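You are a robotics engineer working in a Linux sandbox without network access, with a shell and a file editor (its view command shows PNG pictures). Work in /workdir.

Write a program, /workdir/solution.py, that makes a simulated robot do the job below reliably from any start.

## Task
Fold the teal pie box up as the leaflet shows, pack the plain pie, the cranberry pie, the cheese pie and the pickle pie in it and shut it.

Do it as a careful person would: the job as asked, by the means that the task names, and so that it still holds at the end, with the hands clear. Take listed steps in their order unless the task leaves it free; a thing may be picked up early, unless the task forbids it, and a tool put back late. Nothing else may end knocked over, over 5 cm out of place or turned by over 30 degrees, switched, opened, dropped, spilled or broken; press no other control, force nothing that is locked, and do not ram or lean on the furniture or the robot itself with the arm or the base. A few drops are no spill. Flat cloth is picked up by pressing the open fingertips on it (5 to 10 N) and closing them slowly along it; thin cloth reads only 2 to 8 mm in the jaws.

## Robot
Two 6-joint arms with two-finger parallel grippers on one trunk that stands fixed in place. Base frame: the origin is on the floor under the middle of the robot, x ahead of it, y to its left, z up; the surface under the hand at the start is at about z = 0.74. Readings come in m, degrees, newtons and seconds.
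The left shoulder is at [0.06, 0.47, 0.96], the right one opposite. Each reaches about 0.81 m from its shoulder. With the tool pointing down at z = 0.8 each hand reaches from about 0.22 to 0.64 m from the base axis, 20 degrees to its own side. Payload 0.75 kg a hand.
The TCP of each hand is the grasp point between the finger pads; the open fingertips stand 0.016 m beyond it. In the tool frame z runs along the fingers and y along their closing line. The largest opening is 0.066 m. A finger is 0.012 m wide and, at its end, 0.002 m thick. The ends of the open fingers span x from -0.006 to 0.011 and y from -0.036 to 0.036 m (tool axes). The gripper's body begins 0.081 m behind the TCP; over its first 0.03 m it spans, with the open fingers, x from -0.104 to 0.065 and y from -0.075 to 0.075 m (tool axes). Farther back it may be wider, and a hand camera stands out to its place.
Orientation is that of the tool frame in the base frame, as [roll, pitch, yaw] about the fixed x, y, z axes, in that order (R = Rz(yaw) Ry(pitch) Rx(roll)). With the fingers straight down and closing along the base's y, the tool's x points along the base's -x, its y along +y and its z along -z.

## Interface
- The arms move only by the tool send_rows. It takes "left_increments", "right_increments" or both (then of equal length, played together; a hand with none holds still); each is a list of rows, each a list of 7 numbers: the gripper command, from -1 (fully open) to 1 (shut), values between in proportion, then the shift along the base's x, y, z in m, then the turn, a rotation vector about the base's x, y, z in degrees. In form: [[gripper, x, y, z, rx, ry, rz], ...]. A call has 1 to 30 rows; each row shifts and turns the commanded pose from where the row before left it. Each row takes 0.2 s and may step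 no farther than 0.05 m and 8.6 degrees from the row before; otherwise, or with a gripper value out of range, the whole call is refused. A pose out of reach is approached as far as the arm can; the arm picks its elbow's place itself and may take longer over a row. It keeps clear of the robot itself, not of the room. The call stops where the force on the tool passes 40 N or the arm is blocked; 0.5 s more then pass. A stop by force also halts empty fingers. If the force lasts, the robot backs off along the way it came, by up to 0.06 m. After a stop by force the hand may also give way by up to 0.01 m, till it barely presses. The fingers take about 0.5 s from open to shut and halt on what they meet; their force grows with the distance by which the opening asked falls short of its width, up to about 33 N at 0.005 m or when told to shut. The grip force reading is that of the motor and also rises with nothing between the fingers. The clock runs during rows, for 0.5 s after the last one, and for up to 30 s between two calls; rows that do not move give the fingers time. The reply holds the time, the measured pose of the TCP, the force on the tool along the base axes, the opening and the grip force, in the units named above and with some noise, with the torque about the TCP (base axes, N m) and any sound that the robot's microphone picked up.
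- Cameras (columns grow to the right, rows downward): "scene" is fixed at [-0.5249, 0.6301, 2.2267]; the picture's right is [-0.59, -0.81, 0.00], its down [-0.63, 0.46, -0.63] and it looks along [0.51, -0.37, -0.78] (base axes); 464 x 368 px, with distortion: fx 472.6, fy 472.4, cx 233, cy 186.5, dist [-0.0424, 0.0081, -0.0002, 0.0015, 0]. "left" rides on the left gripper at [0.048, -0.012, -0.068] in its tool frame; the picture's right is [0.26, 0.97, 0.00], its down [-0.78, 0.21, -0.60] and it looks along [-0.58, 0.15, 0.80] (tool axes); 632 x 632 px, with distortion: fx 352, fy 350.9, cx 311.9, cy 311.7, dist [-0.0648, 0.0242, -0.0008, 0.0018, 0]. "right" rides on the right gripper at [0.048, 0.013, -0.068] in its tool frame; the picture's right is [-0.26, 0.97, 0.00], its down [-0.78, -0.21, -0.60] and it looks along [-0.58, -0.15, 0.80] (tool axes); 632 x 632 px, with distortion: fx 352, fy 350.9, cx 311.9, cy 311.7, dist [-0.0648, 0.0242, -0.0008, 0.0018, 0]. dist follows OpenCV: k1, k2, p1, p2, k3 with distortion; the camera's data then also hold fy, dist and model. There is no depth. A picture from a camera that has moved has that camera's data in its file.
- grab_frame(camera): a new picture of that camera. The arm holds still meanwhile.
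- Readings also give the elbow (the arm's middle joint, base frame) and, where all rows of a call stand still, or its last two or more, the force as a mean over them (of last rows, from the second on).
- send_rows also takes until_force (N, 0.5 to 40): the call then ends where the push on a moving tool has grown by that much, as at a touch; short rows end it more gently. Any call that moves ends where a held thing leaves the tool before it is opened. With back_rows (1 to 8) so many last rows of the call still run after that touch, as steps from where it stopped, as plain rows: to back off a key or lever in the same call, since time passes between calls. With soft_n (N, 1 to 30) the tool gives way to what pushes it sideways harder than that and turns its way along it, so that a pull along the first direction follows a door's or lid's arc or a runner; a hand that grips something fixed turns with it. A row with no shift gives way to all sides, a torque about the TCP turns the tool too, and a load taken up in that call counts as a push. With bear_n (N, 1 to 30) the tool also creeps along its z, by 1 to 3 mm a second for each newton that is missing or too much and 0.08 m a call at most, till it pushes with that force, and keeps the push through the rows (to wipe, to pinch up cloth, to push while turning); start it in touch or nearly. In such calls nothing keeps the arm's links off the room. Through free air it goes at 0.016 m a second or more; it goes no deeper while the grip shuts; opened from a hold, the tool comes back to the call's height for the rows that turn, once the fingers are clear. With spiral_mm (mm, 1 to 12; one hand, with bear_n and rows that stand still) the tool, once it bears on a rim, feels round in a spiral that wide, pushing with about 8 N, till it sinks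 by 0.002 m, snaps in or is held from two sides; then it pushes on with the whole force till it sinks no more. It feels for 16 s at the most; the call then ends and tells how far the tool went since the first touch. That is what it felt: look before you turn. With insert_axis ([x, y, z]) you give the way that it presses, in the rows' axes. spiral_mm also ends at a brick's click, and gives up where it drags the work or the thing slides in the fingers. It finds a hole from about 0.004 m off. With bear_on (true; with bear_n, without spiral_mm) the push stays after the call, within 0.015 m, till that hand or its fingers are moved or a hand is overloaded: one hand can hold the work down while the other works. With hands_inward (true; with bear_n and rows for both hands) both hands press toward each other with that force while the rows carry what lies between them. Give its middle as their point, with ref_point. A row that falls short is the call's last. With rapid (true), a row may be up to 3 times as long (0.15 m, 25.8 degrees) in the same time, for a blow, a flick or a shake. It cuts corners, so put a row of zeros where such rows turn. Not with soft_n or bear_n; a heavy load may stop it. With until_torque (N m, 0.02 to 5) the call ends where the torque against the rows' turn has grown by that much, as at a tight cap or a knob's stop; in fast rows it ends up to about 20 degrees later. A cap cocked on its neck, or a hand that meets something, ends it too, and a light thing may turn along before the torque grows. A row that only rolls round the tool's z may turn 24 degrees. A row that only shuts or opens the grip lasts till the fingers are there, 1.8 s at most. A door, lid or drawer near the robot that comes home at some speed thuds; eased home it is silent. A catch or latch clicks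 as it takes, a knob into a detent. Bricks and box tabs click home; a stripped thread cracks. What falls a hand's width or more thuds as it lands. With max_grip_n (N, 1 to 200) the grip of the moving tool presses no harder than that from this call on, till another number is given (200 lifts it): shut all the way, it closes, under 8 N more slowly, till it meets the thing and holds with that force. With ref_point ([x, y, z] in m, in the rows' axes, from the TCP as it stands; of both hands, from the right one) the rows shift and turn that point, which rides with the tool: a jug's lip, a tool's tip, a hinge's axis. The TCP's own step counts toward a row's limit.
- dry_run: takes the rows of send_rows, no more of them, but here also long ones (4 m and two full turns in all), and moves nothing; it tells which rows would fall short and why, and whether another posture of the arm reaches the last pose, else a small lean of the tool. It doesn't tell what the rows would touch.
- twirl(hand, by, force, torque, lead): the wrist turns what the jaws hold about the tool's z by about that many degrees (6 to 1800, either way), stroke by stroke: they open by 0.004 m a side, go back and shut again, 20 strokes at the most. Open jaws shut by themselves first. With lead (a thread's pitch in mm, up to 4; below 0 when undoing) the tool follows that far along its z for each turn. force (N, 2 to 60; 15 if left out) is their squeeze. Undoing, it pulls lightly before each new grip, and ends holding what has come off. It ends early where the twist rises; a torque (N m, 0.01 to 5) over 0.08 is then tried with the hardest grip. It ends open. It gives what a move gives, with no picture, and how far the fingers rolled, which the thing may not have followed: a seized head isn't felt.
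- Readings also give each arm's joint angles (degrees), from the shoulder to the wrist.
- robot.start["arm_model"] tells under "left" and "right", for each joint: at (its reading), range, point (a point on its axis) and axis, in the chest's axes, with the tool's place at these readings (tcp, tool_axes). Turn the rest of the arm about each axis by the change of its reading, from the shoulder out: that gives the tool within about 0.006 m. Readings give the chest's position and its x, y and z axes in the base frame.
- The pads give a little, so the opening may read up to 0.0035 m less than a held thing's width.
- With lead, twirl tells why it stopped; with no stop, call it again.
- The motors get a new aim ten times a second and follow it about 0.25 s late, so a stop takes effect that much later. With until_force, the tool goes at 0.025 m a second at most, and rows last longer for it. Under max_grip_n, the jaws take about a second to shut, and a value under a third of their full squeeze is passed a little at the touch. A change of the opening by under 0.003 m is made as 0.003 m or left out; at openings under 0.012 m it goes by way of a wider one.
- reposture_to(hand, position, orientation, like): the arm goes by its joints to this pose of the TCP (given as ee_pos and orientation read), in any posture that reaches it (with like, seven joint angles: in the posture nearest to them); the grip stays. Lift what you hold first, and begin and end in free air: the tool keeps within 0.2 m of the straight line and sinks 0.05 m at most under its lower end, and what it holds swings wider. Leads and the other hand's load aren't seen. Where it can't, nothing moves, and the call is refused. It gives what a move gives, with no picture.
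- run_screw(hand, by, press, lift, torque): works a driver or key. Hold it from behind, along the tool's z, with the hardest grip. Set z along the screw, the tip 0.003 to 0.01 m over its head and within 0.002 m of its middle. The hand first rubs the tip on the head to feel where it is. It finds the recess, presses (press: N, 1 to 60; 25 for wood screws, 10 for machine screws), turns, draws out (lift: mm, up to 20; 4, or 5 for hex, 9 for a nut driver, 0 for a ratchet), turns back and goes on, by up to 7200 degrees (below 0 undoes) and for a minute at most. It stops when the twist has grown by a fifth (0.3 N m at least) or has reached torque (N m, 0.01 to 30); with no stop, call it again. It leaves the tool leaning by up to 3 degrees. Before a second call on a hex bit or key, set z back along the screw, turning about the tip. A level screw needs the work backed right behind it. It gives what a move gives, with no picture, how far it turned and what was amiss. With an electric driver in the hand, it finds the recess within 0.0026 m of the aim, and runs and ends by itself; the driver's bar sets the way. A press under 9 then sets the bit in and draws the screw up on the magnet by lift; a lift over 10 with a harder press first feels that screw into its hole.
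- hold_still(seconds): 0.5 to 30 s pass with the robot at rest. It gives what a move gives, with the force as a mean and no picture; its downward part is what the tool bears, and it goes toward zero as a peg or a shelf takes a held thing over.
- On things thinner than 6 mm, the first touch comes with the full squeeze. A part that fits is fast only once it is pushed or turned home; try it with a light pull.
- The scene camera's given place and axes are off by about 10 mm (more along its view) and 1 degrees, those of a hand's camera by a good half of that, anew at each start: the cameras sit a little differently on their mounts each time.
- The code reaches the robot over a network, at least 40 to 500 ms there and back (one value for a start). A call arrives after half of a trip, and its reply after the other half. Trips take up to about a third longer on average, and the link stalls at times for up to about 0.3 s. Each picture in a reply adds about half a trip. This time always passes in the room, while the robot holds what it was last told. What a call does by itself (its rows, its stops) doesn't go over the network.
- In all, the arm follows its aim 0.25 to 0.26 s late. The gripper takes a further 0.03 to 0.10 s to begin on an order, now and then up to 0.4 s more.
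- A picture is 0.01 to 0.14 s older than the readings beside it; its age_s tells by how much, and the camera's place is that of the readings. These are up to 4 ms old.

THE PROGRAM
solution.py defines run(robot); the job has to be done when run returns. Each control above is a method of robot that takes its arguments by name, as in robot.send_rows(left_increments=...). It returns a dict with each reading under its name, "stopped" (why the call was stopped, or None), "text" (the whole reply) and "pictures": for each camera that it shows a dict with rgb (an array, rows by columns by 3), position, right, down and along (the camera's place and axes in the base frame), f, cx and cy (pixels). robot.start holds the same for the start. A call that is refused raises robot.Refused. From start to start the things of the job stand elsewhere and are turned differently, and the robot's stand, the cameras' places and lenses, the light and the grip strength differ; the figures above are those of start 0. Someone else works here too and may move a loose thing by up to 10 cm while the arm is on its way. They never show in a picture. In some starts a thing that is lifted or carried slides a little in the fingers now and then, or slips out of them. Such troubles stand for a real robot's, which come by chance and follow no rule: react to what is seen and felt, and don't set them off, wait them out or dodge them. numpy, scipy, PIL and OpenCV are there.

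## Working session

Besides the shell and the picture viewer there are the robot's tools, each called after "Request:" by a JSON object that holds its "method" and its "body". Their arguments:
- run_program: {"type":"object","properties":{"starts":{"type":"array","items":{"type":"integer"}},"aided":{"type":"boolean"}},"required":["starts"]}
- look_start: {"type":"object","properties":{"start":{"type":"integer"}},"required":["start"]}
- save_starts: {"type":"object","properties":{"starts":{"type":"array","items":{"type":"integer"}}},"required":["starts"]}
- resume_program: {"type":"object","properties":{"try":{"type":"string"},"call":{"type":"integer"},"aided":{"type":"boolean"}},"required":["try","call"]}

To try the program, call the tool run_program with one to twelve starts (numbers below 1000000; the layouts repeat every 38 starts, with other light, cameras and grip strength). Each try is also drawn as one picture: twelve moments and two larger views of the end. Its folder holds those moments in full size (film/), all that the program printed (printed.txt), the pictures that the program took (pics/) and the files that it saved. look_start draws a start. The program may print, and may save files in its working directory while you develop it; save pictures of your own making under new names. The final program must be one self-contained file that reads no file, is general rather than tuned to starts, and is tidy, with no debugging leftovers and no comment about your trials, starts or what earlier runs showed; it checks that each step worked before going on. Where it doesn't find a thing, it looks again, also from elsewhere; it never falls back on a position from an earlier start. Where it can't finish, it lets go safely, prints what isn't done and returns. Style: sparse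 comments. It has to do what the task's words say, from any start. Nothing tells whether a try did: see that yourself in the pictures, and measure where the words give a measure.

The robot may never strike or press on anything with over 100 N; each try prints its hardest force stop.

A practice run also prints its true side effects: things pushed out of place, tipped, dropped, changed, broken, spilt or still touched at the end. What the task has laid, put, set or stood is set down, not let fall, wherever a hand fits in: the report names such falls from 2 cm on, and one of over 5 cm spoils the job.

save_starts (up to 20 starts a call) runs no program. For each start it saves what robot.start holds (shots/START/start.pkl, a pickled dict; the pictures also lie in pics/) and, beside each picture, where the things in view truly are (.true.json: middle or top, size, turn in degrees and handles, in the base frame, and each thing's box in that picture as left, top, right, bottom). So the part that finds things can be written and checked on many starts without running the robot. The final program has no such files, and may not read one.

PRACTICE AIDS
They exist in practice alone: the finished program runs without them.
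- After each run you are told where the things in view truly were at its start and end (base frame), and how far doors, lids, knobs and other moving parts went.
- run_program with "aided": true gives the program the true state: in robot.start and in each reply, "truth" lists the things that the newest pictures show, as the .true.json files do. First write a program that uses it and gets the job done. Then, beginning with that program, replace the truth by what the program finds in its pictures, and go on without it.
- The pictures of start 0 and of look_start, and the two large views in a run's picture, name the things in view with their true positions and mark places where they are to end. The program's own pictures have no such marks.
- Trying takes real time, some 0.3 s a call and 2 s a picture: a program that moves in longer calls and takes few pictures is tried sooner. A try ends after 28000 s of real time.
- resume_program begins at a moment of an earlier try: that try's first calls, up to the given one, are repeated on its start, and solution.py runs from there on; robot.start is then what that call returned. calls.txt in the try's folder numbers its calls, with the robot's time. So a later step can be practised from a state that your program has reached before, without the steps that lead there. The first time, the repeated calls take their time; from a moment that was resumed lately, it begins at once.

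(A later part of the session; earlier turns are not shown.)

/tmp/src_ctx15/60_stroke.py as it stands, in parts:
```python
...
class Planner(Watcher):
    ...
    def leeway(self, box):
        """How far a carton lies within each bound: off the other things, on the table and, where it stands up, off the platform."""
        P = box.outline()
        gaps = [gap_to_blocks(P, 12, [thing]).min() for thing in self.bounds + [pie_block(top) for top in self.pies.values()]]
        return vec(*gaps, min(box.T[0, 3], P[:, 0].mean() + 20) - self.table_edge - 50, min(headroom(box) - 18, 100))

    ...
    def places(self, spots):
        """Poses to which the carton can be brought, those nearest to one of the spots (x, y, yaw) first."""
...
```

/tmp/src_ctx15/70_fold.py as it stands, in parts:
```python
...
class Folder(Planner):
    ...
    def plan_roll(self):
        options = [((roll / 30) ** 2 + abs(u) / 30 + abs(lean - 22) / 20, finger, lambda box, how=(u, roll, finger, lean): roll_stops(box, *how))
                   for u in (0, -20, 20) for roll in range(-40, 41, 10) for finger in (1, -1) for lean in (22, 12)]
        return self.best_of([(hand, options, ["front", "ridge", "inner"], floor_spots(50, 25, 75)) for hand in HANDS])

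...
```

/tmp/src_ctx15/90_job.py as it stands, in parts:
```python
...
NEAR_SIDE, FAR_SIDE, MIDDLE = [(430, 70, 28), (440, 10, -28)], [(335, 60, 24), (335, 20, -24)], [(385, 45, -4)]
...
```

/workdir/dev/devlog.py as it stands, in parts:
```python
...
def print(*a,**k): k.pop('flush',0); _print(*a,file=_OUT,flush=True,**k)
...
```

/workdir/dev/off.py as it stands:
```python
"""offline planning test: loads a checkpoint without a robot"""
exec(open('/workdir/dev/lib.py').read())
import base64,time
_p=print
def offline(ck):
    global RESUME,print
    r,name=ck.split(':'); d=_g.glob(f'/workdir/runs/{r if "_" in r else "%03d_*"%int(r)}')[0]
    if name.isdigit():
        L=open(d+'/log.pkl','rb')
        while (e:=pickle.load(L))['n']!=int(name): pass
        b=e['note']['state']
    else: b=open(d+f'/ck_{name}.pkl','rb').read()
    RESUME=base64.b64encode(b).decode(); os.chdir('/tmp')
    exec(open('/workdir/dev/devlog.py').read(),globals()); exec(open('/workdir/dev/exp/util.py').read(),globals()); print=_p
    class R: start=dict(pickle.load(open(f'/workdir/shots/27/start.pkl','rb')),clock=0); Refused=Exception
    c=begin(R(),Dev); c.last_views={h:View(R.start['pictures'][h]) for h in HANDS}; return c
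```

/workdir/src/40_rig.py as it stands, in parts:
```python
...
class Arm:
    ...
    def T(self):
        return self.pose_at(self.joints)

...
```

Request:
{"method": "run_program", "body": {"starts": [136,121,138,122,118,144,139,140,142,145,147,134], "aided": true}}

```text
start 136: the program ran to its end; ended at 2389 s after 764 calls; force stops 7, the hardest at 50 N; side effects: none; picture: runs/081_start136/film.png
truly, at the start (base frame, m): teal pie box middle [0.369, 0.179, 0.741], turned 159.0 degrees; plain pie middle [0.257, -0.305, 0.76], turned -51.0 degrees; teal pie box inside top [0.368, 0.178, 0.743], turned 159.0 degrees; cranberry pie middle [0.312, -0.373, 0.76], turned -11.0 degrees; cheese pie middle [0.326, -0.25, 0.76], turned 29.0 degrees; pickle pie middle [0.381, -0.318, 0.76], turned 69.0 degrees; teal pie box lid middle [0.287, -0.029, 0.741], turned to 0.0 degrees (shut 90.0, open 0.0); teal pie box right lid wing middle [0.193, 0.005, 0.741], turned to 0.0 degrees (shut 90.0, open 0.0); teal pie box left lid wing middle [0.378, -0.068, 0.741], turned to 0.0 degrees (shut 90.0, open 0.0); teal pie box back wall middle [0.327, 0.073, 0.741], turned to -0.0 degrees (shut 90.0, open 0.0); teal pie box lid flap middle [0.249, -0.126, 0.741], turned to 0.0 degrees (shut 90.0, open 0.0); teal pie box right back ear middle [0.226, 0.113, 0.741], turned to 0.0 degrees (shut 90.0, open 0.0); teal pie box left back ear middle [0.428, 0.034, 0.741], turned to 0.0 degrees (shut 90.0, open 0.0); pie tray middle [0.319, -0.312, 0.744], turned -51.0 degrees; teal pie box right side middle [0.267, 0.219, 0.741], turned to 0.0 degrees (shut 90.0, open 0.0); teal pie box left side middle [0.47, 0.139, 0.741], turned to 0.0 degrees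 (shut 90.0, open 0.0)
truly, at the end (base frame, m): pie tray middle [0.319, -0.312, 0.744], turned -51.0 degrees
truly, parts that move: teal pie box lid turns from 90 (shut) to 0 (open) degrees: 0 at the start, 0 to 92.4 on the way, 92.4 at the end; teal pie box right lid wing turns from 90 (shut) to 0 (open) degrees: 0 at the start, 0 to 160.2 on the way, 95.8 at the end; teal pie box left lid wing turns from 90 (shut) to 0 (open) degrees: 0 at the start, 0 to 162.4 on the way, 96.1 at the end; teal pie box back wall turns from 90 (shut) to 0 (open) degrees: -0 at the start, -0.2 to 90.6 on the way, 89.8 at the end; teal pie box lid flap turns from 90 (shut) to 0 (open) degrees: 0 at the start, -14.4 to 118.9 on the way, 87.9 at the end; teal pie box right back ear turns from 90 (shut) to 0 (open) degrees: 0 at the start, -58.6 to 137.6 on the way, 90.4 at the end; teal pie box left back ear turns from 90 (shut) to 0 (open) degrees: 0 at the start, -64.7 to 137 on the way, 89.5 at the end; teal pie box right side turns from 90 (shut) to 0 (open) degrees: 0 at the start, 0 to 154.4 on the way, 89.4 at the end

start 121: the program ran to its end; ended at 1940 s after 618 calls; force stops 2, the hardest at 41 N; side effects: none; picture: runs/081_start121/film.png
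truly, at the start (base frame, m): teal pie box middle [0.349, 0.091, 0.741], turned -20.0 degrees; plain pie middle [0.41, -0.274, 0.76], turned 152.0 degrees; teal pie box inside top [0.35, 0.093, 0.743], turned -20.0 degrees; cranberry pie middle [0.332, -0.233, 0.76], turned -168.0 degrees; cheese pie middle [0.369, -0.352, 0.76], turned -128.0 degrees; teal pie box front wall middle [0.311, -0.017, 0.741], turned to -0.0 degrees (shut 90.0, open 0.0); teal pie box wall top middle [0.302, -0.041, 0.741], turned to 0.0 degrees (shut 90.0, open 0.0); teal pie box right front ear middle [0.413, -0.055, 0.741], turned to -0.0 degrees (shut 90.0, open 0.0); teal pie box inner wall middle [0.294, -0.065, 0.741], turned to 0.0 degrees (shut 90.0, open 0.0); teal pie box right side middle [0.452, 0.055, 0.741], turned to 0.0 degrees (shut 90.0, open 0.0); teal pie box left front ear middle [0.207, 0.017, 0.741], turned to -0.0 degrees (shut 90.0, open 0.0); teal pie box left side middle [0.246, 0.128, 0.741], turned to 0.0 degrees (shut 90.0, open 0.0); teal pie box back wall middle [0.387, 0.199, 0.741], turned to -0.0 degrees (shut 90.0, open 0.0); teal pie box right back ear middle [0.49, 0.162, 0.741], turned to 0.0 degrees (shut 90.0, open 0.0); pie box leaflet middle [0.62, 0.139, 0.873], turned -102.0 degrees; pie tray middle [0.35, -0.292, 0.744], turned 152.0 degrees
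truly, at the end (base frame, m): pie tray middle [0.35, -0.292, 0.744], turned 152.0 degrees
truly, parts that move: teal pie box front wall turns from 90 (shut) to 0 (open) degrees: -0 at the start, -1.3 to 91.7 on the way, 89.5 at the end; teal pie box wall top turns from 90 (shut) to 0 (open) degrees: 0 at the start, -0.1 to 98.4 on the way, 79.5 at the end; teal pie box right front ear turns from 90 (shut) to 0 (open) degrees: -0 at the start, -47.3 to 135.4 on the way, 89.9 at the end; teal pie box inner wall turns from 90 (shut) to 0 (open) degrees: 0 at the start, 0 to 109.9 on the way, 99.4 at the end; teal pie box right side turns from 90 (shut) to 0 (open) degrees: 0 at the start, 0 to 151.2 on the way, 89.4 at the end; teal pie box left front ear turns from 90 (shut) to 0 (open) degrees: -0 at the start, -46.5 to 139.4 on the way, 89.6 at the end; teal pie box left side turns from 90 (shut) to 0 (open) degrees: 0 at the start, 0 to 152.2 on the way, 89.4 at the end; teal pie box back wall turns from 90 (shut) to 0 (open) degrees: -0 at the start, -0.2 to 90.6 on the way, 89.8 at the end

start 138: the program ran to its end; ended at 1532 s after 416 calls; force stops 0; side effects: none; picture: runs/081_start138/film.png
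truly, at the start (base frame, m): teal pie box middle [0.322, 0.184, 0.741], turned -7.0 degrees; plain pie middle [0.42, -0.18, 0.76], turned 100.0 degrees; teal pie box inside top [0.323, 0.185, 0.743], turned -7.0 degrees; cranberry pie middle [0.405, -0.093, 0.76], turned 140.0 degrees; cheese pie middle [0.333, -0.195, 0.76], turned 180.0 degrees; pickle pie middle [0.318, -0.108, 0.76], turned -140.0 degrees; teal pie box right side middle [0.431, 0.17, 0.741], turned to 0.0 degrees (shut 90.0, open 0.0); pie tray middle [0.369, -0.144, 0.744], turned 100.0 degrees; teal pie box right front ear middle [0.417, 0.055, 0.741], turned to -0.0 degrees (shut 90.0, open 0.0); teal pie box front wall middle [0.309, 0.07, 0.741], turned to -0.0 degrees (shut 90.0, open 0.0); teal pie box right back ear middle [0.444, 0.283, 0.741], turned to 0.0 degrees (shut 90.0, open 0.0); teal pie box wall top middle [0.306, 0.044, 0.741], turned to -0.0 degrees (shut 90.0, open 0.0); teal pie box back wall middle [0.336, 0.297, 0.741], turned to -0.0 degrees (shut 90.0, open 0.0); pie box leaflet middle [0.63, 0.196, 0.873], turned -99.0 degrees; teal pie box inner wall middle [0.303, 0.019, 0.741], turned to 0.0 degrees (shut 90.0, open 0.0); teal pie box left side middle [0.214, 0.197, 0.741], turned to 0.0 degrees (shut 90.0, open 0.0)
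truly, at the end (base frame, m): teal pie box middle [0.329, 0.12, 0.742], turned 7.0 degrees; plain pie middle [0.42, -0.18, 0.76], turned 100.0 degrees; teal pie box inside top [0.328, 0.121, 0.743], turned 7.0 degrees; cranberry pie middle [0.405, -0.093, 0.76], turned 140.0 degrees; cheese pie middle [0.333, -0.195, 0.76], turned 180.0 degrees; pickle pie middle [0.318, -0.108, 0.76], turned -140.0 degrees; teal pie box lid flap middle [0.287, 0.445, 0.742], turned to 0.0 degrees (shut 90.0, open 0.0); teal pie box right lid wing middle [0.399, 0.357, 0.742], turned to 0.0 degrees (shut 90.0, open 0.0); teal pie box lid middle [0.3, 0.341, 0.741], turned to 0.1 degrees (shut 90.0, open 0.0); teal pie box left lid wing middle [0.201, 0.331, 0.742], turned to 0.1 degrees (shut 90.0, open 0.0); teal pie box right back ear middle [0.417, 0.239, 0.764], turned to -40.9 degrees (shut 90.0, open 0.0); teal pie box back wall middle [0.314, 0.233, 0.742], turned to -0.2 degrees (shut 90.0, open 0.0); teal pie box left back ear middle [0.215, 0.217, 0.763], turned to -28.0 degrees (shut 90.0, open 0.0)
truly, parts that move: teal pie box right side turns from 90 (shut) to 0 (open) degrees: 0 at the start, 0 to 158.7 on the way, 90.3 at the end; teal pie box right front ear turns from 90 (shut) to 0 (open) degrees: -0 at the start, -72.3 to 136.5 on the way, 87.3 at the end; teal pie box front wall turns from 90 (shut) to 0 (open) degrees: -0 at the start, -4.6 to 90.6 on the way, 49.5 at the end; teal pie box right back ear turns from 90 (shut) to 0 (open) degrees: 0 at the start, -72.3 to 0 on the way, -40.9 at the end; teal pie box wall top turns from 90 (shut) to 0 (open) degrees: -0 at the start, -0 to 12.4 on the way, 1.4 at the end; teal pie box back wall turns from 90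 (shut) to 0 (open) degrees: -0 at the start, -0.9 to 0.2 on the way, -0.2 at the end; teal pie box inner wall turns from 90 (shut) to 0 (open) degrees: 0 at the start, 0 to 10.9 on the way, 1.4 at the end; teal pie box left side turns from 90 (shut) to 0 (open) degrees: 0 at the start, 0 to 152.4 on the way, 84.9 at the end

start 122: the program ran to its end; ended at 2016 s after 675 calls; force stops 1, the hardest at 40 N; side effects: none; picture: runs/081_start122/film.png
truly, at the start (base frame, m): teal pie box middle [0.273, 0.069, 0.741], turned 31.0 degrees; plain pie middle [0.372, -0.303, 0.76], turned 171.0 degrees; teal pie box inside top [0.273, 0.07, 0.743], turned 31.0 degrees; cranberry pie middle [0.285, -0.288, 0.76], turned -149.0 degrees; cheese pie middle [0.357, -0.39, 0.76], turned -109.0 degrees; pickle pie middle [0.27, -0.375, 0.76], turned -69.0 degrees; teal pie box front wall middle [0.332, -0.029, 0.741], turned to -0.0 degrees (shut 90.0, open 0.0); teal pie box wall top middle [0.346, -0.051, 0.741], turned to -0.0 degrees (shut 90.0, open 0.0); teal pie box left front ear middle [0.24, -0.088, 0.741], turned to 0.0 degrees (shut 90.0, open 0.0); teal pie box inner wall middle [0.359, -0.073, 0.741], turned to -0.0 degrees (shut 90.0, open 0.0); teal pie box left side middle [0.18, 0.012, 0.741], turned to 0.0 degrees (shut 90.0, open 0.0); teal pie box right front ear middle [0.427, 0.025, 0.741], turned to -0.0 degrees (shut 90.0, open 0.0); teal pie box right side middle [0.367, 0.125, 0.741], turned to -0.0 degrees (shut 90.0, open 0.0); teal pie box back wall middle [0.214, 0.166, 0.741], turned to -0.0 degrees (shut 90.0, open 0.0); teal pie box right back ear middle [0.308, 0.222, 0.741], turned to 0.0 degrees (shut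 90.0, open 0.0); pie tray middle [0.321, -0.339, 0.744], turned 171.0 degrees
truly, at the end (base frame, m): pie tray middle [0.321, -0.339, 0.744], turned 171.0 degrees
truly, parts that move: teal pie box front wall turns from 90 (shut) to 0 (open) degrees: -0 at the start, -1.7 to 91.7 on the way, 89.5 at the end; teal pie box wall top turns from 90 (shut) to 0 (open) degrees: -0 at the start, -0 to 98.5 on the way, 79.4 at the end; teal pie box left front ear turns from 90 (shut) to 0 (open) degrees: 0 at the start, -64.9 to 131.3 on the way, 89.6 at the end; teal pie box inner wall turns from 90 (shut) to 0 (open) degrees: -0 at the start, -0 to 109.9 on the way, 99.5 at the end; teal pie box left side turns from 90 (shut) to 0 (open) degrees: 0 at the start, 0 to 156.4 on the way, 89.4 at the end; teal pie box right front ear turns from 90 (shut) to 0 (open) degrees: -0 at the start, -49.5 to 136.3 on the way, 89.6 at the end; teal pie box right side turns from 90 (shut) to 0 (open) degrees: -0 at the start, -0 to 151.8 on the way, 89.4 at the end; teal pie box back wall turns from 90 (shut) to 0 (open) degrees: -0 at the start, -0.2 to 90.6 on the way, 89.7 at the end

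start 118: the program ran to its end; ended at 1821 s after 589 calls; force stops 0; side effects: none; picture: runs/081_start118/film.png
truly, at the start (base frame, m): teal pie box middle [0.39, 0.18, 0.741], turned -23.0 degrees; plain pie middle [0.435, -0.146, 0.76], turned -125.0 degrees; teal pie box inside top [0.391, 0.181, 0.743], turned -23.0 degrees; cranberry pie middle [0.385, -0.218, 0.76], turned -85.0 degrees; cheese pie middle [0.507, -0.197, 0.76], turned -45.0 degrees; pickle pie middle [0.457, -0.269, 0.76], turned -5.0 degrees; teal pie box front wall middle [0.345, 0.075, 0.741], turned to -0.0 degrees (shut 90.0, open 0.0); teal pie box wall top middle [0.335, 0.051, 0.741], turned to 0.0 degrees (shut 90.0, open 0.0); pie tray middle [0.446, -0.207, 0.744], turned -125.0 degrees; teal pie box left front ear middle [0.244, 0.115, 0.741], turned to -0.0 degrees (shut 90.0, open 0.0); teal pie box inner wall middle [0.325, 0.027, 0.741], turned to 0.0 degrees (shut 90.0, open 0.0); teal pie box left side middle [0.29, 0.222, 0.741], turned to 0.0 degrees (shut 90.0, open 0.0); teal pie box right front ear middle [0.445, 0.029, 0.741], turned to -0.0 degrees (shut 90.0, open 0.0); teal pie box right side middle [0.491, 0.137, 0.741], turned to 0.0 degrees (shut 90.0, open 0.0); teal pie box back wall middle [0.435, 0.285, 0.741], turned to -0.0 degrees (shut 90.0, open 0.0); teal pie box left back ear middle [0.335, 0.327, 0.741], turned to 0.0 degrees (shut 90.0, open 0.0)
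truly, at the end (base frame, m): teal pie box middle [0.325, 0.004, 0.741], turned 8.0 degrees
truly, parts that move: teal pie box front wall turns from 90 (shut) to 0 (open) degrees: -0 at the start, -1.1 to 90.9 on the way, 89.5 at the end; teal pie box wall top turns from 90 (shut) to 0 (open) degrees: 0 at the start, 0 to 98.5 on the way, 79.6 at the end; teal pie box left front ear turns from 90 (shut) to 0 (open) degrees: -0 at the start, -58.9 to 138.7 on the way, 89.6 at the end; teal pie box inner wall turns from 90 (shut) to 0 (open) degrees: 0 at the start, 0 to 110.1 on the way, 99.3 at the end; teal pie box left side turns from 90 (shut) to 0 (open) degrees: 0 at the start, 0 to 154.5 on the way, 89.4 at the end; teal pie box right front ear turns from 90 (shut) to 0 (open) degrees: -0 at the start, -69.7 to 136.7 on the way, 89.6 at the end; teal pie box right side turns from 90 (shut) to 0 (open) degrees: 0 at the start, 0 to 158.2 on the way, 89.4 at the end; teal pie box back wall turns from 90 (shut) to 0 (open) degrees: -0 at the start, -0.1 to 90.6 on the way, 89.3 at the end

start 144: the program ran to its end; ended at 1604 s after 547 calls; force stops 0; side effects: none; picture: runs/081_start144/film.png
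truly, at the start (base frame, m): teal pie box middle [0.37, 0.001, 0.741], turned -29.0 degrees; plain pie middle [0.383, -0.295, 0.76], turned -174.0 degrees; teal pie box inside top [0.371, 0.002, 0.743], turned -29.0 degrees; cranberry pie middle [0.296, -0.304, 0.76], turned -134.0 degrees; cheese pie middle [0.393, -0.382, 0.76], turned -94.0 degrees; pickle pie middle [0.305, -0.391, 0.76], turned -54.0 degrees; teal pie box front wall middle [0.315, -0.099, 0.741], turned to -0.0 degrees (shut 90.0, open 0.0); teal pie box left front ear middle [0.219, -0.049, 0.741], turned to -0.0 degrees (shut 90.0, open 0.0); teal pie box wall top middle [0.303, -0.122, 0.741], turned to 0.0 degrees (shut 90.0, open 0.0); teal pie box inner wall middle [0.291, -0.144, 0.741], turned to 0.0 degrees (shut 90.0, open 0.0); teal pie box left side middle [0.275, 0.054, 0.741], turned to 0.0 degrees (shut 90.0, open 0.0); teal pie box right front ear middle [0.41, -0.154, 0.741], turned to -0.0 degrees (shut 90.0, open 0.0); teal pie box right side middle [0.466, -0.052, 0.741], turned to 0.0 degrees (shut 90.0, open 0.0); teal pie box left back ear middle [0.33, 0.153, 0.741], turned to 0.0 degrees (shut 90.0, open 0.0); teal pie box back wall middle [0.425, 0.101, 0.741], turned to -0.0 degrees (shut 90.0, open 0.0); pie tray middle [0.344, -0.343, 0.744], turned -174.0 degrees
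truly, at the end (base frame, m): pie tray middle [0.344, -0.343, 0.744], turned -174.0 degrees
truly, parts that move: teal pie box front wall turns from 90 (shut) to 0 (open) degrees: -0 at the start, -0 to 91.4 on the way, 89.5 at the end; teal pie box left front ear turns from 90 (shut) to 0 (open) degrees: -0 at the start, -62.4 to 138.7 on the way, 89.6 at the end; teal pie box wall top turns from 90 (shut) to 0 (open) degrees: 0 at the start, 0 to 98.5 on the way, 79.5 at the end; teal pie box inner wall turns from 90 (shut) to 0 (open) degrees: 0 at the start, 0 to 107.1 on the way, 99.4 at the end; teal pie box left side turns from 90 (shut) to 0 (open) degrees: 0 at the start, 0 to 155.6 on the way, 89.4 at the end; teal pie box right front ear turns from 90 (shut) to 0 (open) degrees: -0 at the start, -27.9 to 139.1 on the way, 89.6 at the end; teal pie box right side turns from 90 (shut) to 0 (open) degrees: 0 at the start, 0 to 146.5 on the way, 89.4 at the end; teal pie box left back ear turns from 90 (shut) to 0 (open) degrees: 0 at the start, -62.4 to 135.4 on the way, 89.5 at the end

start 139: the program ran to its end; ended at 2248 s after 711 calls; force stops 2, the hardest at 43 N; side effects: none; picture: runs/081_start139/film.png
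truly, at the start (base frame, m): teal pie box middle [0.403, 0.22, 0.741], turned -159.0 degrees; plain pie middle [0.389, -0.195, 0.76], turned -171.0 degrees; teal pie box inside top [0.404, 0.219, 0.743], turned -159.0 degrees; cranberry pie middle [0.302, -0.208, 0.76], turned -131.0 degrees; cheese pie middle [0.403, -0.281, 0.76], turned -91.0 degrees; pickle pie middle [0.316, -0.295, 0.76], turned -51.0 degrees; teal pie box right back ear middle [0.341, 0.076, 0.741], turned to 0.0 degrees (shut 90.0, open 0.0); pie tray middle [0.353, -0.245, 0.744], turned -171.0 degrees; teal pie box right lid wing middle [0.39, -0.027, 0.741], turned to 0.0 degrees (shut 90.0, open 0.0); teal pie box right side middle [0.301, 0.182, 0.741], turned to 0.0 degrees (shut 90.0, open 0.0); teal pie box back wall middle [0.444, 0.113, 0.741], turned to -0.0 degrees (shut 90.0, open 0.0); teal pie box lid middle [0.482, 0.011, 0.741], turned to 0.0 degrees (shut 90.0, open 0.0); teal pie box right front ear middle [0.26, 0.291, 0.741], turned to -0.0 degrees (shut 90.0, open 0.0); teal pie box lid flap middle [0.518, -0.087, 0.741], turned to 0.0 degrees (shut 90.0, open 0.0); teal pie box left back ear middle [0.545, 0.152, 0.741], turned to 0.0 degrees (shut 90.0, open 0.0); teal pie box left lid wing middle [0.576, 0.043, 0.741], turned to 0.0 degrees (shut 90.0, open 0.0)
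truly, at the end (base frame, m): pie tray middle [0.353, -0.245, 0.744], turned -171.0 degrees
truly, parts that move: teal pie box right back ear turns from 90 (shut) to 0 (open) degrees: 0 at the start, -41.6 to 134.8 on the way, 90 at the end; teal pie box right lid wing turns from 90 (shut) to 0 (open) degrees: 0 at the start, 0 to 167.3 on the way, 99 at the end; teal pie box right side turns from 90 (shut) to 0 (open) degrees: 0 at the start, 0 to 149.7 on the way, 89.4 at the end; teal pie box back wall turns from 90 (shut) to 0 (open) degrees: -0 at the start, -0.2 to 90.6 on the way, 89.3 at the end; teal pie box lid turns from 90 (shut) to 0 (open) degrees: 0 at the start, -0.2 to 92.9 on the way, 92.9 at the end; teal pie box right front ear turns from 90 (shut) to 0 (open) degrees: -0 at the start, -41.6 to 137.6 on the way, 89.9 at the end; teal pie box lid flap turns from 90 (shut) to 0 (open) degrees: 0 at the start, -13.6 to 118.6 on the way, 87.2 at the end; teal pie box left back ear turns from 90 (shut) to 0 (open) degrees: 0 at the start, -32 to 141 on the way, 89.5 at the end

start 140: the program ran to its end; ended at 1963 s after 665 calls; force stops 0; side effects: none; picture: runs/081_start140/film.png
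truly, at the start (base frame, m): teal pie box middle [0.387, 0.136, 0.741], turned 164.0 degrees; plain pie middle [0.242, -0.389, 0.76], turned -8.0 degrees; teal pie box inside top [0.386, 0.134, 0.743], turned 164.0 degrees; cranberry pie middle [0.329, -0.402, 0.76], turned 32.0 degrees; cheese pie middle [0.255, -0.302, 0.76], turned 72.0 degrees; pickle pie middle [0.342, -0.315, 0.76], turned 112.0 degrees; teal pie box back wall middle [0.354, 0.026, 0.741], turned to -0.0 degrees (shut 90.0, open 0.0); teal pie box lid middle [0.324, -0.079, 0.741], turned to 0.0 degrees (shut 90.0, open 0.0); teal pie box left back ear middle [0.459, -0.004, 0.741], turned to 0.0 degrees (shut 90.0, open 0.0); teal pie box right back ear middle [0.25, 0.058, 0.741], turned to 0.0 degrees (shut 90.0, open 0.0); teal pie box left lid wing middle [0.418, -0.11, 0.741], turned to 0.0 degrees (shut 90.0, open 0.0); teal pie box right lid wing middle [0.227, -0.053, 0.741], turned to 0.0 degrees (shut 90.0, open 0.0); teal pie box left side middle [0.492, 0.105, 0.741], turned to 0.0 degrees (shut 90.0, open 0.0); teal pie box right side middle [0.282, 0.167, 0.741], turned to 0.0 degrees (shut 90.0, open 0.0); teal pie box lid flap middle [0.294, -0.179, 0.741], turned to 0.0 degrees (shut 90.0, open 0.0); pie tray middle [0.292, -0.352, 0.744], turned -8.0 degrees
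truly, at the end (base frame, m): pie tray middle [0.292, -0.352, 0.744], turned -8.0 degrees
truly, parts that move: teal pie box back wall turns from 90 (shut) to 0 (open) degrees: -0 at the start, -0.3 to 90.6 on the way, 87.4 at the end; teal pie box lid turns from 90 (shut) to 0 (open) degrees: 0 at the start, -0.1 to 94.8 on the way, 94.8 at the end; teal pie box left back ear turns from 90 (shut) to 0 (open) degrees: 0 at the start, -14.3 to 135.6 on the way, 89.4 at the end; teal pie box right back ear turns from 90 (shut) to 0 (open) degrees: 0 at the start, -47.7 to 136 on the way, 90 at the end; teal pie box left lid wing turns from 90 (shut) to 0 (open) degrees: 0 at the start, 0 to 163.8 on the way, 97.6 at the end; teal pie box right lid wing turns from 90 (shut) to 0 (open) degrees: 0 at the start, 0 to 161.3 on the way, 96.1 at the end; teal pie box left side turns from 90 (shut) to 0 (open) degrees: 0 at the start, 0 to 145.2 on the way, 89.6 at the end; teal pie box right side turns from 90 (shut) to 0 (open) degrees: 0 at the start, 0 to 151.3 on the way, 89.6 at the end

start 142: the program ran to its end; ended at 1989 s after 650 calls; force stops 0; side effects: none; picture: runs/081_start142/film.png
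truly, at the start (base frame, m): teal pie box middle [0.324, 0.228, 0.741], turned -5.0 degrees; plain pie middle [0.44, -0.139, 0.76], turned -123.0 degrees; teal pie box inside top [0.324, 0.229, 0.743], turned -5.0 degrees; cranberry pie middle [0.392, -0.213, 0.76], turned -83.0 degrees; cheese pie middle [0.514, -0.188, 0.76], turned -43.0 degrees; pickle pie middle [0.465, -0.261, 0.76], turned -3.0 degrees; teal pie box wall top middle [0.311, 0.088, 0.741], turned to -0.0 degrees (shut 90.0, open 0.0); teal pie box inner wall middle [0.309, 0.063, 0.741], turned to 0.0 degrees (shut 90.0, open 0.0); teal pie box front wall middle [0.314, 0.114, 0.741], turned to -0.0 degrees (shut 90.0, open 0.0); teal pie box right front ear middle [0.422, 0.101, 0.741], turned to -0.0 degrees (shut 90.0, open 0.0); pie tray middle [0.453, -0.2, 0.744], turned -123.0 degrees; teal pie box left front ear middle [0.205, 0.122, 0.741], turned to -0.0 degrees (shut 90.0, open 0.0); teal pie box right side middle [0.433, 0.217, 0.741], turned to 0.0 degrees (shut 90.0, open 0.0); teal pie box left side middle [0.216, 0.238, 0.741], turned to 0.0 degrees (shut 90.0, open 0.0); teal pie box back wall middle [0.335, 0.341, 0.741], turned to -0.0 degrees (shut 90.0, open 0.0); teal pie box right back ear middle [0.443, 0.33, 0.741], turned to 0.0 degrees (shut 90.0, open 0.0)
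truly, at the end (base frame, m): 
truly, parts that move: teal pie box wall top turns from 90 (shut) to 0 (open) degrees: -0 at the start, -0 to 98.5 on the way, 79.4 at the end; teal pie box inner wall turns from 90 (shut) to 0 (open) degrees: 0 at the start, 0 to 109.6 on the way, 99.5 at the end; teal pie box front wall turns from 90 (shut) to 0 (open) degrees: -0 at the start, -0.7 to 91.2 on the way, 89.5 at the end; teal pie box right front ear turns from 90 (shut) to 0 (open) degrees: -0 at the start, -73.3 to 134 on the way, 89.6 at the end; teal pie box left front ear turns from 90 (shut) to 0 (open) degrees: -0 at the start, -53 to 143.6 on the way, 89.6 at the end; teal pie box right side turns from 90 (shut) to 0 (open) degrees: 0 at the start, 0 to 159 on the way, 89.4 at the end; teal pie box left side turns from 90 (shut) to 0 (open) degrees: 0 at the start, 0 to 152.7 on the way, 89.4 at the end; teal pie box back wall turns from 90 (shut) to 0 (open) degrees: -0 at the start, -0.2 to 90.6 on the way, 89.8 at the end

start 145: the program ran to its end; ended at 1646 s after 594 calls; force stops 0; side effects: none; picture: runs/081_start145/film.png
truly, at the start (base frame, m): teal pie box middle [0.501, 0.212, 0.741], turned 13.0 degrees; plain pie middle [0.571, -0.145, 0.76], turned -154.0 degrees; teal pie box inside top [0.501, 0.214, 0.743], turned 13.0 degrees; cranberry pie middle [0.492, -0.184, 0.76], turned -114.0 degrees; cheese pie middle [0.61, -0.224, 0.76], turned -74.0 degrees; pickle pie middle [0.531, -0.263, 0.76], turned -34.0 degrees; teal pie box left side middle [0.395, 0.187, 0.741], turned to 0.0 degrees (shut 90.0, open 0.0); teal pie box left front ear middle [0.422, 0.073, 0.741], turned to -0.0 degrees (shut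 90.0, open 0.0); teal pie box left back ear middle [0.369, 0.298, 0.741], turned to 0.0 degrees (shut 90.0, open 0.0); teal pie box front wall middle [0.528, 0.101, 0.741], turned to -0.0 degrees (shut 90.0, open 0.0); teal pie box wall top middle [0.533, 0.076, 0.741], turned to -0.0 degrees (shut 90.0, open 0.0); teal pie box inner wall middle [0.539, 0.051, 0.741], turned to 0.0 degrees (shut 90.0, open 0.0); teal pie box back wall middle [0.475, 0.323, 0.741], turned to -0.0 degrees (shut 90.0, open 0.0); pie tray middle [0.551, -0.204, 0.744], turned -154.0 degrees; teal pie box left lid wing middle [0.353, 0.41, 0.741], turned to 0.0 degrees (shut 90.0, open 0.0); teal pie box right side middle [0.608, 0.237, 0.741], turned to 0.0 degrees (shut 90.0, open 0.0)
truly, at the end (base frame, m): 
truly, parts that move: teal pie box left side turns from 90 (shut) to 0 (open) degrees: 0 at the start, 0 to 147 on the way, 89.4 at the end; teal pie box left front ear turns from 90 (shut) to 0 (open) degrees: -0 at the start, -29.9 to 140.5 on the way, 89.6 at the end; teal pie box left back ear turns from 90 (shut) to 0 (open) degrees: 0 at the start, -29.8 to 135.2 on the way, 89.5 at the end; teal pie box front wall turns from 90 (shut) to 0 (open) degrees: -0 at the start, -0 to 91.7 on the way, 89.5 at the end; teal pie box wall top turns from 90 (shut) to 0 (open) degrees: -0 at the start, -0 to 98.4 on the way, 79.5 at the end; teal pie box inner wall turns from 90 (shut) to 0 (open) degrees: 0 at the start, 0 to 109.2 on the way, 99.5 at the end; teal pie box back wall turns from 90 (shut) to 0 (open) degrees: -0 at the start, -0.8 to 90.7 on the way, 88.9 at the end; teal pie box left lid wing turns from 90 (shut) to 0 (open) degrees: 0 at the start, 0 to 158.4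 on the way, 94.5 at the end

start 147: the program ran to its end; ended at 1876 s after 640 calls; force stops 2, the hardest at 40 N; side effects: none; picture: runs/081_start147/film.png
truly, at the start (base frame, m): teal pie box middle [0.369, 0.134, 0.741], turned -17.0 degrees; plain pie middle [0.377, -0.302, 0.76], turned 135.0 degrees; teal pie box inside top [0.37, 0.135, 0.743], turned -17.0 degrees; cranberry pie middle [0.314, -0.24, 0.76], turned 175.0 degrees; cheese pie middle [0.315, -0.364, 0.76], turned -145.0 degrees; pickle pie middle [0.253, -0.303, 0.76], turned -105.0 degrees; teal pie box wall top middle [0.328, 0.0, 0.741], turned to -0.0 degrees (shut 90.0, open 0.0); teal pie box front wall middle [0.336, 0.025, 0.741], turned to -0.0 degrees (shut 90.0, open 0.0); teal pie box inner wall middle [0.321, -0.025, 0.741], turned to 0.0 degrees (shut 90.0, open 0.0); teal pie box right front ear middle [0.439, -0.01, 0.741], turned to -0.0 degrees (shut 90.0, open 0.0); teal pie box left front ear middle [0.231, 0.054, 0.741], turned to -0.0 degrees (shut 90.0, open 0.0); teal pie box right side middle [0.474, 0.102, 0.741], turned to 0.0 degrees (shut 90.0, open 0.0); teal pie box left side middle [0.265, 0.166, 0.741], turned to 0.0 degrees (shut 90.0, open 0.0); teal pie box back wall middle [0.403, 0.243, 0.741], turned to -0.0 degrees (shut 90.0, open 0.0); pie tray middle [0.315, -0.302, 0.744], turned 135.0 degrees; teal pie box right back ear middle [0.507, 0.21, 0.741], turned to 0.0 degrees (shut 90.0, open 0.0)
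truly, at the end (base frame, m): teal pie box inside top [0.341, -0.008, 0.743], turned 0.0 degrees; pie tray middle [0.315, -0.302, 0.744], turned 135.0 degrees
truly, parts that move: teal pie box wall top turns from 90 (shut) to 0 (open) degrees: -0 at the start, -0 to 98.6 on the way, 79.4 at the end; teal pie box front wall turns from 90 (shut) to 0 (open) degrees: -0 at the start, -4.3 to 90.9 on the way, 89.5 at the end; teal pie box inner wall turns from 90 (shut) to 0 (open) degrees: 0 at the start, 0 to 110.6 on the way, 99.5 at the end; teal pie box right front ear turns from 90 (shut) to 0 (open) degrees: -0 at the start, -68.8 to 137.2 on the way, 89.6 at the end; teal pie box left front ear turns from 90 (shut) to 0 (open) degrees: -0 at the start, -52.1 to 138.8 on the way, 89.6 at the end; teal pie box right side turns from 90 (shut) to 0 (open) degrees: 0 at the start, 0 to 157.8 on the way, 89.4 at the end; teal pie box left side turns from 90 (shut) to 0 (open) degrees: 0 at the start, 0 to 152.5 on the way, 89.4 at the end; teal pie box back wall turns from 90 (shut) to 0 (open) degrees: -0 at the start, -0.2 to 90.6 on the way, 89.6 at the end

start 134: the program ran to its end; ended at 1626 s after 605 calls; force stops 0; side effects: none; picture: runs/081_start134/film.png
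truly, at the start (base frame, m): teal pie box middle [0.405, 0.061, 0.741], turned -8.0 degrees; plain pie middle [0.414, -0.319, 0.76], turned 100.0 degrees; teal pie box inside top [0.405, 0.063, 0.743], turned -8.0 degrees; cranberry pie middle [0.399, -0.232, 0.76], turned 140.0 degrees; cheese pie middle [0.328, -0.334, 0.76], turned 180.0 degrees; pickle pie middle [0.313, -0.247, 0.76], turned -140.0 degrees; teal pie box front wall middle [0.39, -0.052, 0.741], turned to -0.0 degrees (shut 90.0, open 0.0); teal pie box left front ear middle [0.281, -0.04, 0.741], turned to -0.0 degrees (shut 90.0, open 0.0); teal pie box left side middle [0.297, 0.075, 0.741], turned to 0.0 degrees (shut 90.0, open 0.0); teal pie box wall top middle [0.386, -0.078, 0.741], turned to 0.0 degrees (shut 90.0, open 0.0); teal pie box inner wall middle [0.383, -0.103, 0.741], turned to 0.0 degrees (shut 90.0, open 0.0); teal pie box right front ear middle [0.498, -0.069, 0.741], turned to -0.0 degrees (shut 90.0, open 0.0); teal pie box right side middle [0.513, 0.047, 0.741], turned to 0.0 degrees (shut 90.0, open 0.0); teal pie box back wall middle [0.42, 0.174, 0.741], turned to -0.0 degrees (shut 90.0, open 0.0); teal pie box left back ear middle [0.312, 0.188, 0.741], turned to 0.0 degrees (shut 90.0, open 0.0); pie tray middle [0.364, -0.283, 0.744], turned 100.0 degrees
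truly, at the end (base frame, m): pie tray middle [0.364, -0.283, 0.744], turned 100.0 degrees
truly, parts that move: teal pie box front wall turns from 90 (shut) to 0 (open) degrees: -0 at the start, -0 to 92.3 on the way, 89.5 at the end; teal pie box left front ear turns from 90 (shut) to 0 (open) degrees: -0 at the start, -63.9 to 136.7 on the way, 89.6 at the end; teal pie box left side turns from 90 (shut) to 0 (open) degrees: 0 at the start, 0 to 156.1 on the way, 89.4 at the end; teal pie box wall top turns from 90 (shut) to 0 (open) degrees: 0 at the start, 0 to 97.2 on the way, 79.5 at the end; teal pie box inner wall turns from 90 (shut) to 0 (open) degrees: 0 at the start, 0 to 109.3 on the way, 99.4 at the end; teal pie box right front ear turns from 90 (shut) to 0 (open) degrees: -0 at the start, -40.1 to 130.8 on the way, 89.8 at the end; teal pie box right side turns from 90 (shut) to 0 (open) degrees: 0 at the start, 0 to 149.4 on the way, 89.4 at the end; teal pie box back wall turns from 90 (shut) to 0 (open) degrees: -0 at the start, -0.4 to 90.6 on the way, 89.1 at the end
```

```bash
cd /workdir; for s in 136 121 138 122 118 144 139 140 142 145 147 134; do echo "== $s"; python3 dev/p.py 81 $s | grep -E "RECOVER|FAILED|DONE|not doing|not done"; done; echo; python3 dev/p.py 81 138 | cut -c1-200
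```

```text
== 136
145 RECOVER Astray: stopped in row 3 (left hand): the force on the tool passed its limit at 42 N 
184 RECOVER Astray: stopped in row 2 (left hand): the force on the tool passed its limit at 45 N 
199 RECOVER Astray: stopped in row 2 (left hand): the force on the tool passed its limit at 40 N 
220 RECOVER Astray: stopped in row 2 (left hand): the force on the tool passed its limit at 44 N 
239 RECOVER Astray: stopped in row 2 (left hand): the force on the tool passed its limit at 41 N 
260 RECOVER Astray: stopped in row 2 (left hand): the force on the tool passed its limit at 50 N 
280 RECOVER Astray: stopped in row 1 (left hand): the force on the tool passed its limit at 40 N 
760 DONE
== 121
147 RECOVER Astray: stopped in row 2 (left hand): the force on the tool passed its limit at 41 N 
163 RECOVER Astray: stopped in row 2 (left hand): the force on the tool passed its limit at 40 N 
614 DONE
== 138
291 RECOVER Astray: no way to reach the carton
304 RECOVER Astray: no way to reach the carton
314 RECOVER Astray: no way to reach the carton
323 RECOVER Astray: no way to reach the carton
332 RECOVER Astray: no way to reach the carton
343 RECOVER Astray: no way to reach the carton
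353 RECOVER Astray: no way to reach the carton
364 RECOVER Astray: no way to reach the carton
373 RECOVER Astray: no way to reach the carton
383 RECOVER Astray: no way to reach the carton
391 RECOVER Astray: no way to reach the carton
401 RECOVER Astray: no way to reach the carton
413 FAILED locking the front wall Trouble('the front wall is not locked')
== 122
82 RECOVER Astray: the carton is not where it was
185 RECOVER Astray: stopped in row 4 (left hand): the force on the tool passed its limit at 40 N 
613 RECOVER Astray: the pickle pie is not where it was
671 DONE
== 118
586 DONE
== 144
542 DONE
== 139
358 RECOVER Astray: stopped in row 6 (left hand): the force on the tool passed its limit at 40 N 
399 RECOVER Astray: stopped in row 2 (left hand): the force on the tool passed its limit at 43 N 
651 RECOVER Astray: the pickle pie is not where it was
707 DONE
== 140
662 DONE
== 142
645 DONE
== 145
591 DONE
== 147
274 RECOVER Astray: stopped in row 4 (left hand): the force on the tool passed its limit at 40 N 
298 RECOVER Astray: stopped in row 2 (left hand): the force on the tool passed its limit at 40 N 
528 RECOVER Astray: the cranberry pie is not where it was
637 DONE
== 134
478 RECOVER Astray: the plain pie is not where it was
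601 DONE

#### 081_start138
53 == the side+ wall is not up
53 PLAN 1.97 l-1 at [122,4,22] hold [-39,-33]
71 drive True lag 1,-2,-2 side+=33 box=320,182,-6
77 SEE l [312,182] -5 side+=13/12 fear+=0/0 bear+=0/0
77 PLAN 2.16 l-1 at [121,10,24] hold [-11,-28]
101 peak side+=146 fear+=-25 bear+=-25 box=319,179,-6 lag -2,2,-6
106 SEE l [309,179] -5 side+=94/95 fear+=-43/-41 bear+=-41/-41 || box=318,179,-6
106 == the side- wall is not up
106 SLIDE to [315,180] 32
109 PLAN 0.27 l+0 at [84,24,37]
118 SEE l [314,180] 32 || side+=94 box=322,179,31
118 PLAN 2.10 r-1 at [-120,-64,20] hold [42,-50]
137 drive True lag 11,1,15 side-=30 box=323,180,32
144 SEE r [318,182] 32 side-=12/12 fear-=1/0 bear-=8/0!
144 SLIDE to [335,240] 24
147 PLAN 0.27 l+0 at [83,24,37]
156 SEE l [335,237] 25 || side+=93 box=344,237,24
156 PLAN 4.98 r+1 at [-112,-73,24] hold [37,-25]
161 moved r [2.6 3.2] -0.1
176 peak side-=147 fear-=-28 bear-=-28 lag 1,-6,-6
182 SEE r [339,239] 25 side-=91/91 fear-=-24/-23 bear-=-27/-28
182 == the fear+ ear is not in
182 SLIDE to [350,180] -16
186 PLAN 0.28 l+0 at [85,27,38]
195 SEE l [346,178] -15 || side+=92 box=354,177,-16
195 PLAN 1.68 r+1 at [111,-115,30] hold [2,90]
203 peak fear+=135 box=355,176,-16 lag -3,0,-2
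207 SEE r [349,176] -16 fear+=82/80 || side+=90
207 == the fear- ear is not in
207 SLIDE to [380,180] 0
209 PLAN 0.24 l+0 at [86,33,38]
217 SEE l [377,176] 0 || side+=89 box=385,176,-1
217 PLAN 1.60 r+1 at [-96,-128,35] hold [2,89]
226 peak fear-=138 box=386,176,-1 lag 4,-2,0
230 SEE r [379,178] 0 fear-=84/82 || side-=86
230 == the front wall is not locked
230 PLAN 1.28 r+1 at [44,-170,30]
234 PLAN 0.26 l+0 at [87,3,38]
253 SEE r [376,183] -1 front=16/16 ridge=2/1 inner=1/1 || side+=92 fear+=87 box=384,179,-1
253 PLAN 1.04 r+1 at [-4,-170,41] hold [-2,29]
270 peak side-=85 fear-=90 fear+=90 front=91 ridge=9 inner=7 box=385,179,-1 lag 2,-2,-2
280 SEE r [378,185] -1 front=50/50 ridge=1/1 inner=5/1 || fear-=83 fear+=88 box=386,179,-1
280 SLIDE to [325,120] 8
282 PLAN 0.24 l+0 at [86,27,38]
291 SEE l [324,122] 8 || side+=90 fear+=87 box=329,120,7
291 RECOVER Astray: no way to reach the carton
304 SEE l [324,122] 8 front=49/50 ridge=1/1 inner=-0/1
304 RECOVER Astray: no way to reach the carton
314 SEE l [322,121] 8 front=49/50 ridge=1/1 inner=2/1
314 RECOVER Astray: no way to reach the carton
323 SEE l [322,121] 8 front=49/50 ridge=2/1 inner=1/1
323 RECOVER Astray: no way to reach the carton
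332 SEE l [322,121] 8 front=49/50 ridge=2/1 inner=0/1
332 RECOVER Astray: no way to reach the carton
343 SEE l [322,121] 8 front=49/50 ridge=1/1 inner=2/1
343 RECOVER Astray: no way to reach the carton
353 SEE l [322,121] 8 front=49/50 ridge=2/1 inner=1/1
353 RECOVER Astray: no way to reach the carton
364 SEE l [322,121] 8 front=49/50 ridge=3/1 inner=0/1
364 RECOVER Astray: no way to reach the carton
373 SEE l [322,121] 8 front=49/50 ridge=2/1 inner=1/1
373 RECOVER Astray: no way to reach the carton
383 SEE l [322,121] 8 front=49/50 ridge=2/1 inner=1/1
383 RECOVER Astray: no way to reach the carton
391 SEE l [323,121] 8 front=49/50 ridge=3/1 inner=-0/1
391 RECOVER Astray: no way to reach the carton
401 SEE l [322,121] 8 front=49/50 ridge=3/1 inner=-0/1
401 RECOVER Astray: no way to reach the carton
413 SEE l [322,121] 8 front=48/50 ridge=2/1 inner=1/1
413 FAILED locking the front wall Trouble('the front wall is not locked')
416 END bear-=-28 bear+=-41 box=329,120,7 real 3826
```

```bash
cd /workdir; cat > /tmp/r138.py <<'E'
exec(open('/workdir/dev/off.py').read())
c=offline('081_start138:291')
print(c.box.T[:2,3],c.box.yaw,c.box.angles,c.pies,c.table_edge)
here=c.box
t=time.time()
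for k,b in enumerate(list(islice(c.places(MIDDLE),40))):
    c.box=b; p=c.plan_roll()
    print(k,b.T[:2,3],round(b.yaw),p and (round(p.cost,2),p.hand),c.leeway(b),round(time.time()-t))
E
python3 /tmp/r138.py
```

```text
[325. 120.] 8.000000000000007 {'front': np.float64(49.53488799806419), 'ridge': np.float64(0.993972912993332), 'inner': np.float64(4.782390311156936), 'back': np.float64(-0.2464630589893306), 'lid': np.float64(-0.030602444290697202), 'flap': np.float64(0.02030880423991622), 'side+': np.float64(91.1383660980169), 'fear+': np.float64(88.07646685672373), 'bear+': np.float64(-39.25210778212753), 'wing+': np.float64(-0.03698513144443746), 'side-': np.float64(85.84973094208908), 'fear-': np.float64(82.84372458554218), 'bear-': np.float64(-26.837149424371407), 'wing-': np.float64(-0.06931330368690952)} {'plain': array([ 413.6, -177.4,  775. ]), 'cranberry': array([399.2, -89.8, 775. ]), 'cheese': array([ 327.9, -192.4,  775. ]), 'pickle': array([ 311.6, -104.7,  775. ])} 173.0732144228177
0 [380. 140.] 0 None [273.2  11.   68.6   7.2 135.6  56.5 150.   69.1 156.9  80.5] 6
1 [375. 140.] -8 None [254.2   5.9  65.5   0.1 128.5  52.  154.2  74.6 151.9  83.5] 8
2 [350. 140.] 0 None [243.2  39.1  98.1  10.4 135.8  56.5 150.5  68.8 126.9  50.5] 10
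3 [380. 140.] 8 None [276.5   1.7  52.2  13.4 138.   56.9 142.2  60.9 156.9  63.7] 12
4 [345. 140.] -8 None [224.2  33.6  95.1   5.3 127.8  48.7 149.2  71.  121.9  53.5] 14
5 [350. 140.] 8 None [246.8  28.8  82.1  17.8 141.7  60.3 144.1  62.4 126.9  33.7] 16
6 [345. 140.] -16 None [208.7   0.3  62.9   2.4 124.   43.4 143.1  68.6 121.9  35.7] 19
7 [320. 140.] 0 None [213.2  68.2 127.7  15.5 137.4  56.5 151.   69.   96.9  20.5] 21
8 [370. 180.] 0 None [263.4  26.9  85.5  48.1 174.2  91.  188.9 104.7 146.9  70.5] 23
9 [385. 180.] -8 None [264.2   3.5  62.8  38.9 168.   86.8 194.2 111.7 161.9  93.5] 25
10 [370. 140.] 16 None [253.3   3.1  47.1  10.7 135.3  55.8 135.5  57.  146.9  39.3] 27
11 [315. 140.] -8 None [194.2  62.7 124.6  10.4 131.9  51.2 145.1  67.2  91.9  23.5] 30
12 [355. 180.] -8 None [234.2  30.9  92.3  43.  166.4  83.6 189.1 108.5 131.9  63.5] 32
13 [370. 180.] 8 None [272.2  16.8  69.   54.3 177.9  92.8 181.7  96.6 146.9  53.7] 34
14 [340. 180.] 0 None [233.4  55.8 115.   51.5 175.   91.  190.  104.9 116.9  40.5] 37
15 [340. 140.] 16 None [229.1  30.2  76.6  15.8 144.2  62.6 137.3  55.3 116.9   9.3] 39
16 [395. 200.] 0 None [289.1   7.1  64.4  66.3 194.2 110.2 208.5 124.7 171.9  95.5] 42
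17 [340. 180.] 8 None [242.5  45.3  98.5  58.9 181.   96.6 183.7  98.7 116.9  23.7] 44
18 [315. 140.] -16 None [178.7  29.8  92.4   7.5 132.2  53.2 137.2  61.7  91.9   5.7] 46
19 [325. 180.] -8 None [204.2  59.9 121.8  48.1 168.3  83.6 184.9 104.  101.9  33.5] 48
20 [335. 180.] -16 None [198.7  17.2  79.8  43.5 163.8  79.5 178.7 100.4 111.9  25.7] 51
21 [380. 180.] 16 None [283.5   0.7  44.3  48.4 169.9  86.3 174.8  93.7 156.9  49.3] 52
22 [310. 180.] 0 None [203.4  85.  144.6  56.6 177.1  92.1 189.3 105.4  86.9  10.5] 55
23 [350. 180.] 16 None [254.7  27.5  73.8  53.5 177.8  94.1 174.9  90.2 126.9  19.3] 57
24 [375. 220.] -8 None [255.5  18.7  79.7  79.4 206.1 122.7 231.5 149.  151.9  83.5] 59
25 [360. 220.] 0 None [255.   43.3 102.4  88.1 213.3 128.4 228.1 142.6 136.9  60.5] 62
26 [365. 140.] 24 (np.float64(4.26), 'right') [227.    2.2  39.9   4.3 129.6  51.7 133.4  58.3 139.7  22.7] 64
27 [380. 220.] 8 None [287.7  14.2  66.2  92.7 214.6 128.5 220.5 134.8 156.9  63.7] 67
28 [345. 220.] -8 None [225.7  47.4 109.2  84.1 205.7 120.4 226.5 145.  121.9  53.5] 70
29 [350. 220.] 8 None [258.   42.6  95.7  96.6 219.5 132.9 221.9 135.7 126.9  33.7] 72
30 [330. 220.] 0 None [225.   72.5 131.9  92.6 214.7 128.9 229.3 143.5 106.9  30.5] 75
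31 [295. 180.] -8 None [174.2  89.2 151.4  53.2 174.5  90.4 182.1  99.9  71.9   3.5] 77
32 [360. 220.] -16 None [223.9   2.9  65.2  78.6 199.4 113.8 222.4 143.3 136.9  50.7] 80
33 [385. 240.] 0 None [281.5  22.9  81.3 106.3 233.  148.5 247.7 162.4 161.9  85.5] 82
34 [370. 220.] 16 None [284.9  15.6  61.2  89.5 210.2 124.6 213.6 129.3 146.9  39.3] 85
35 [310. 200.] -16 None [173.7  45.5 108.   67.5 189.  104.4 194.8 113.   86.9   0.7] 87
36 [315. 220.] -8 None [195.9  76.7 138.7  89.2 208.6 122.1 222.8 140.   91.9  23.5] 89
37 [355. 180.] 24 None [243.   17.2  56.8  45.4 169.3  86.6 171.1  90.  129.7  12.7] 91
38 [320. 220.] 8 None [228.3  71.  125.2 101.8 222.3 136.  225.2 138.5  96.9   3.7] 94
39 [340. 220.] 16 None [256.1  43.2  90.7  94.6 218.1 132.6 214.9 128.3 116.9   9.3] 97
```

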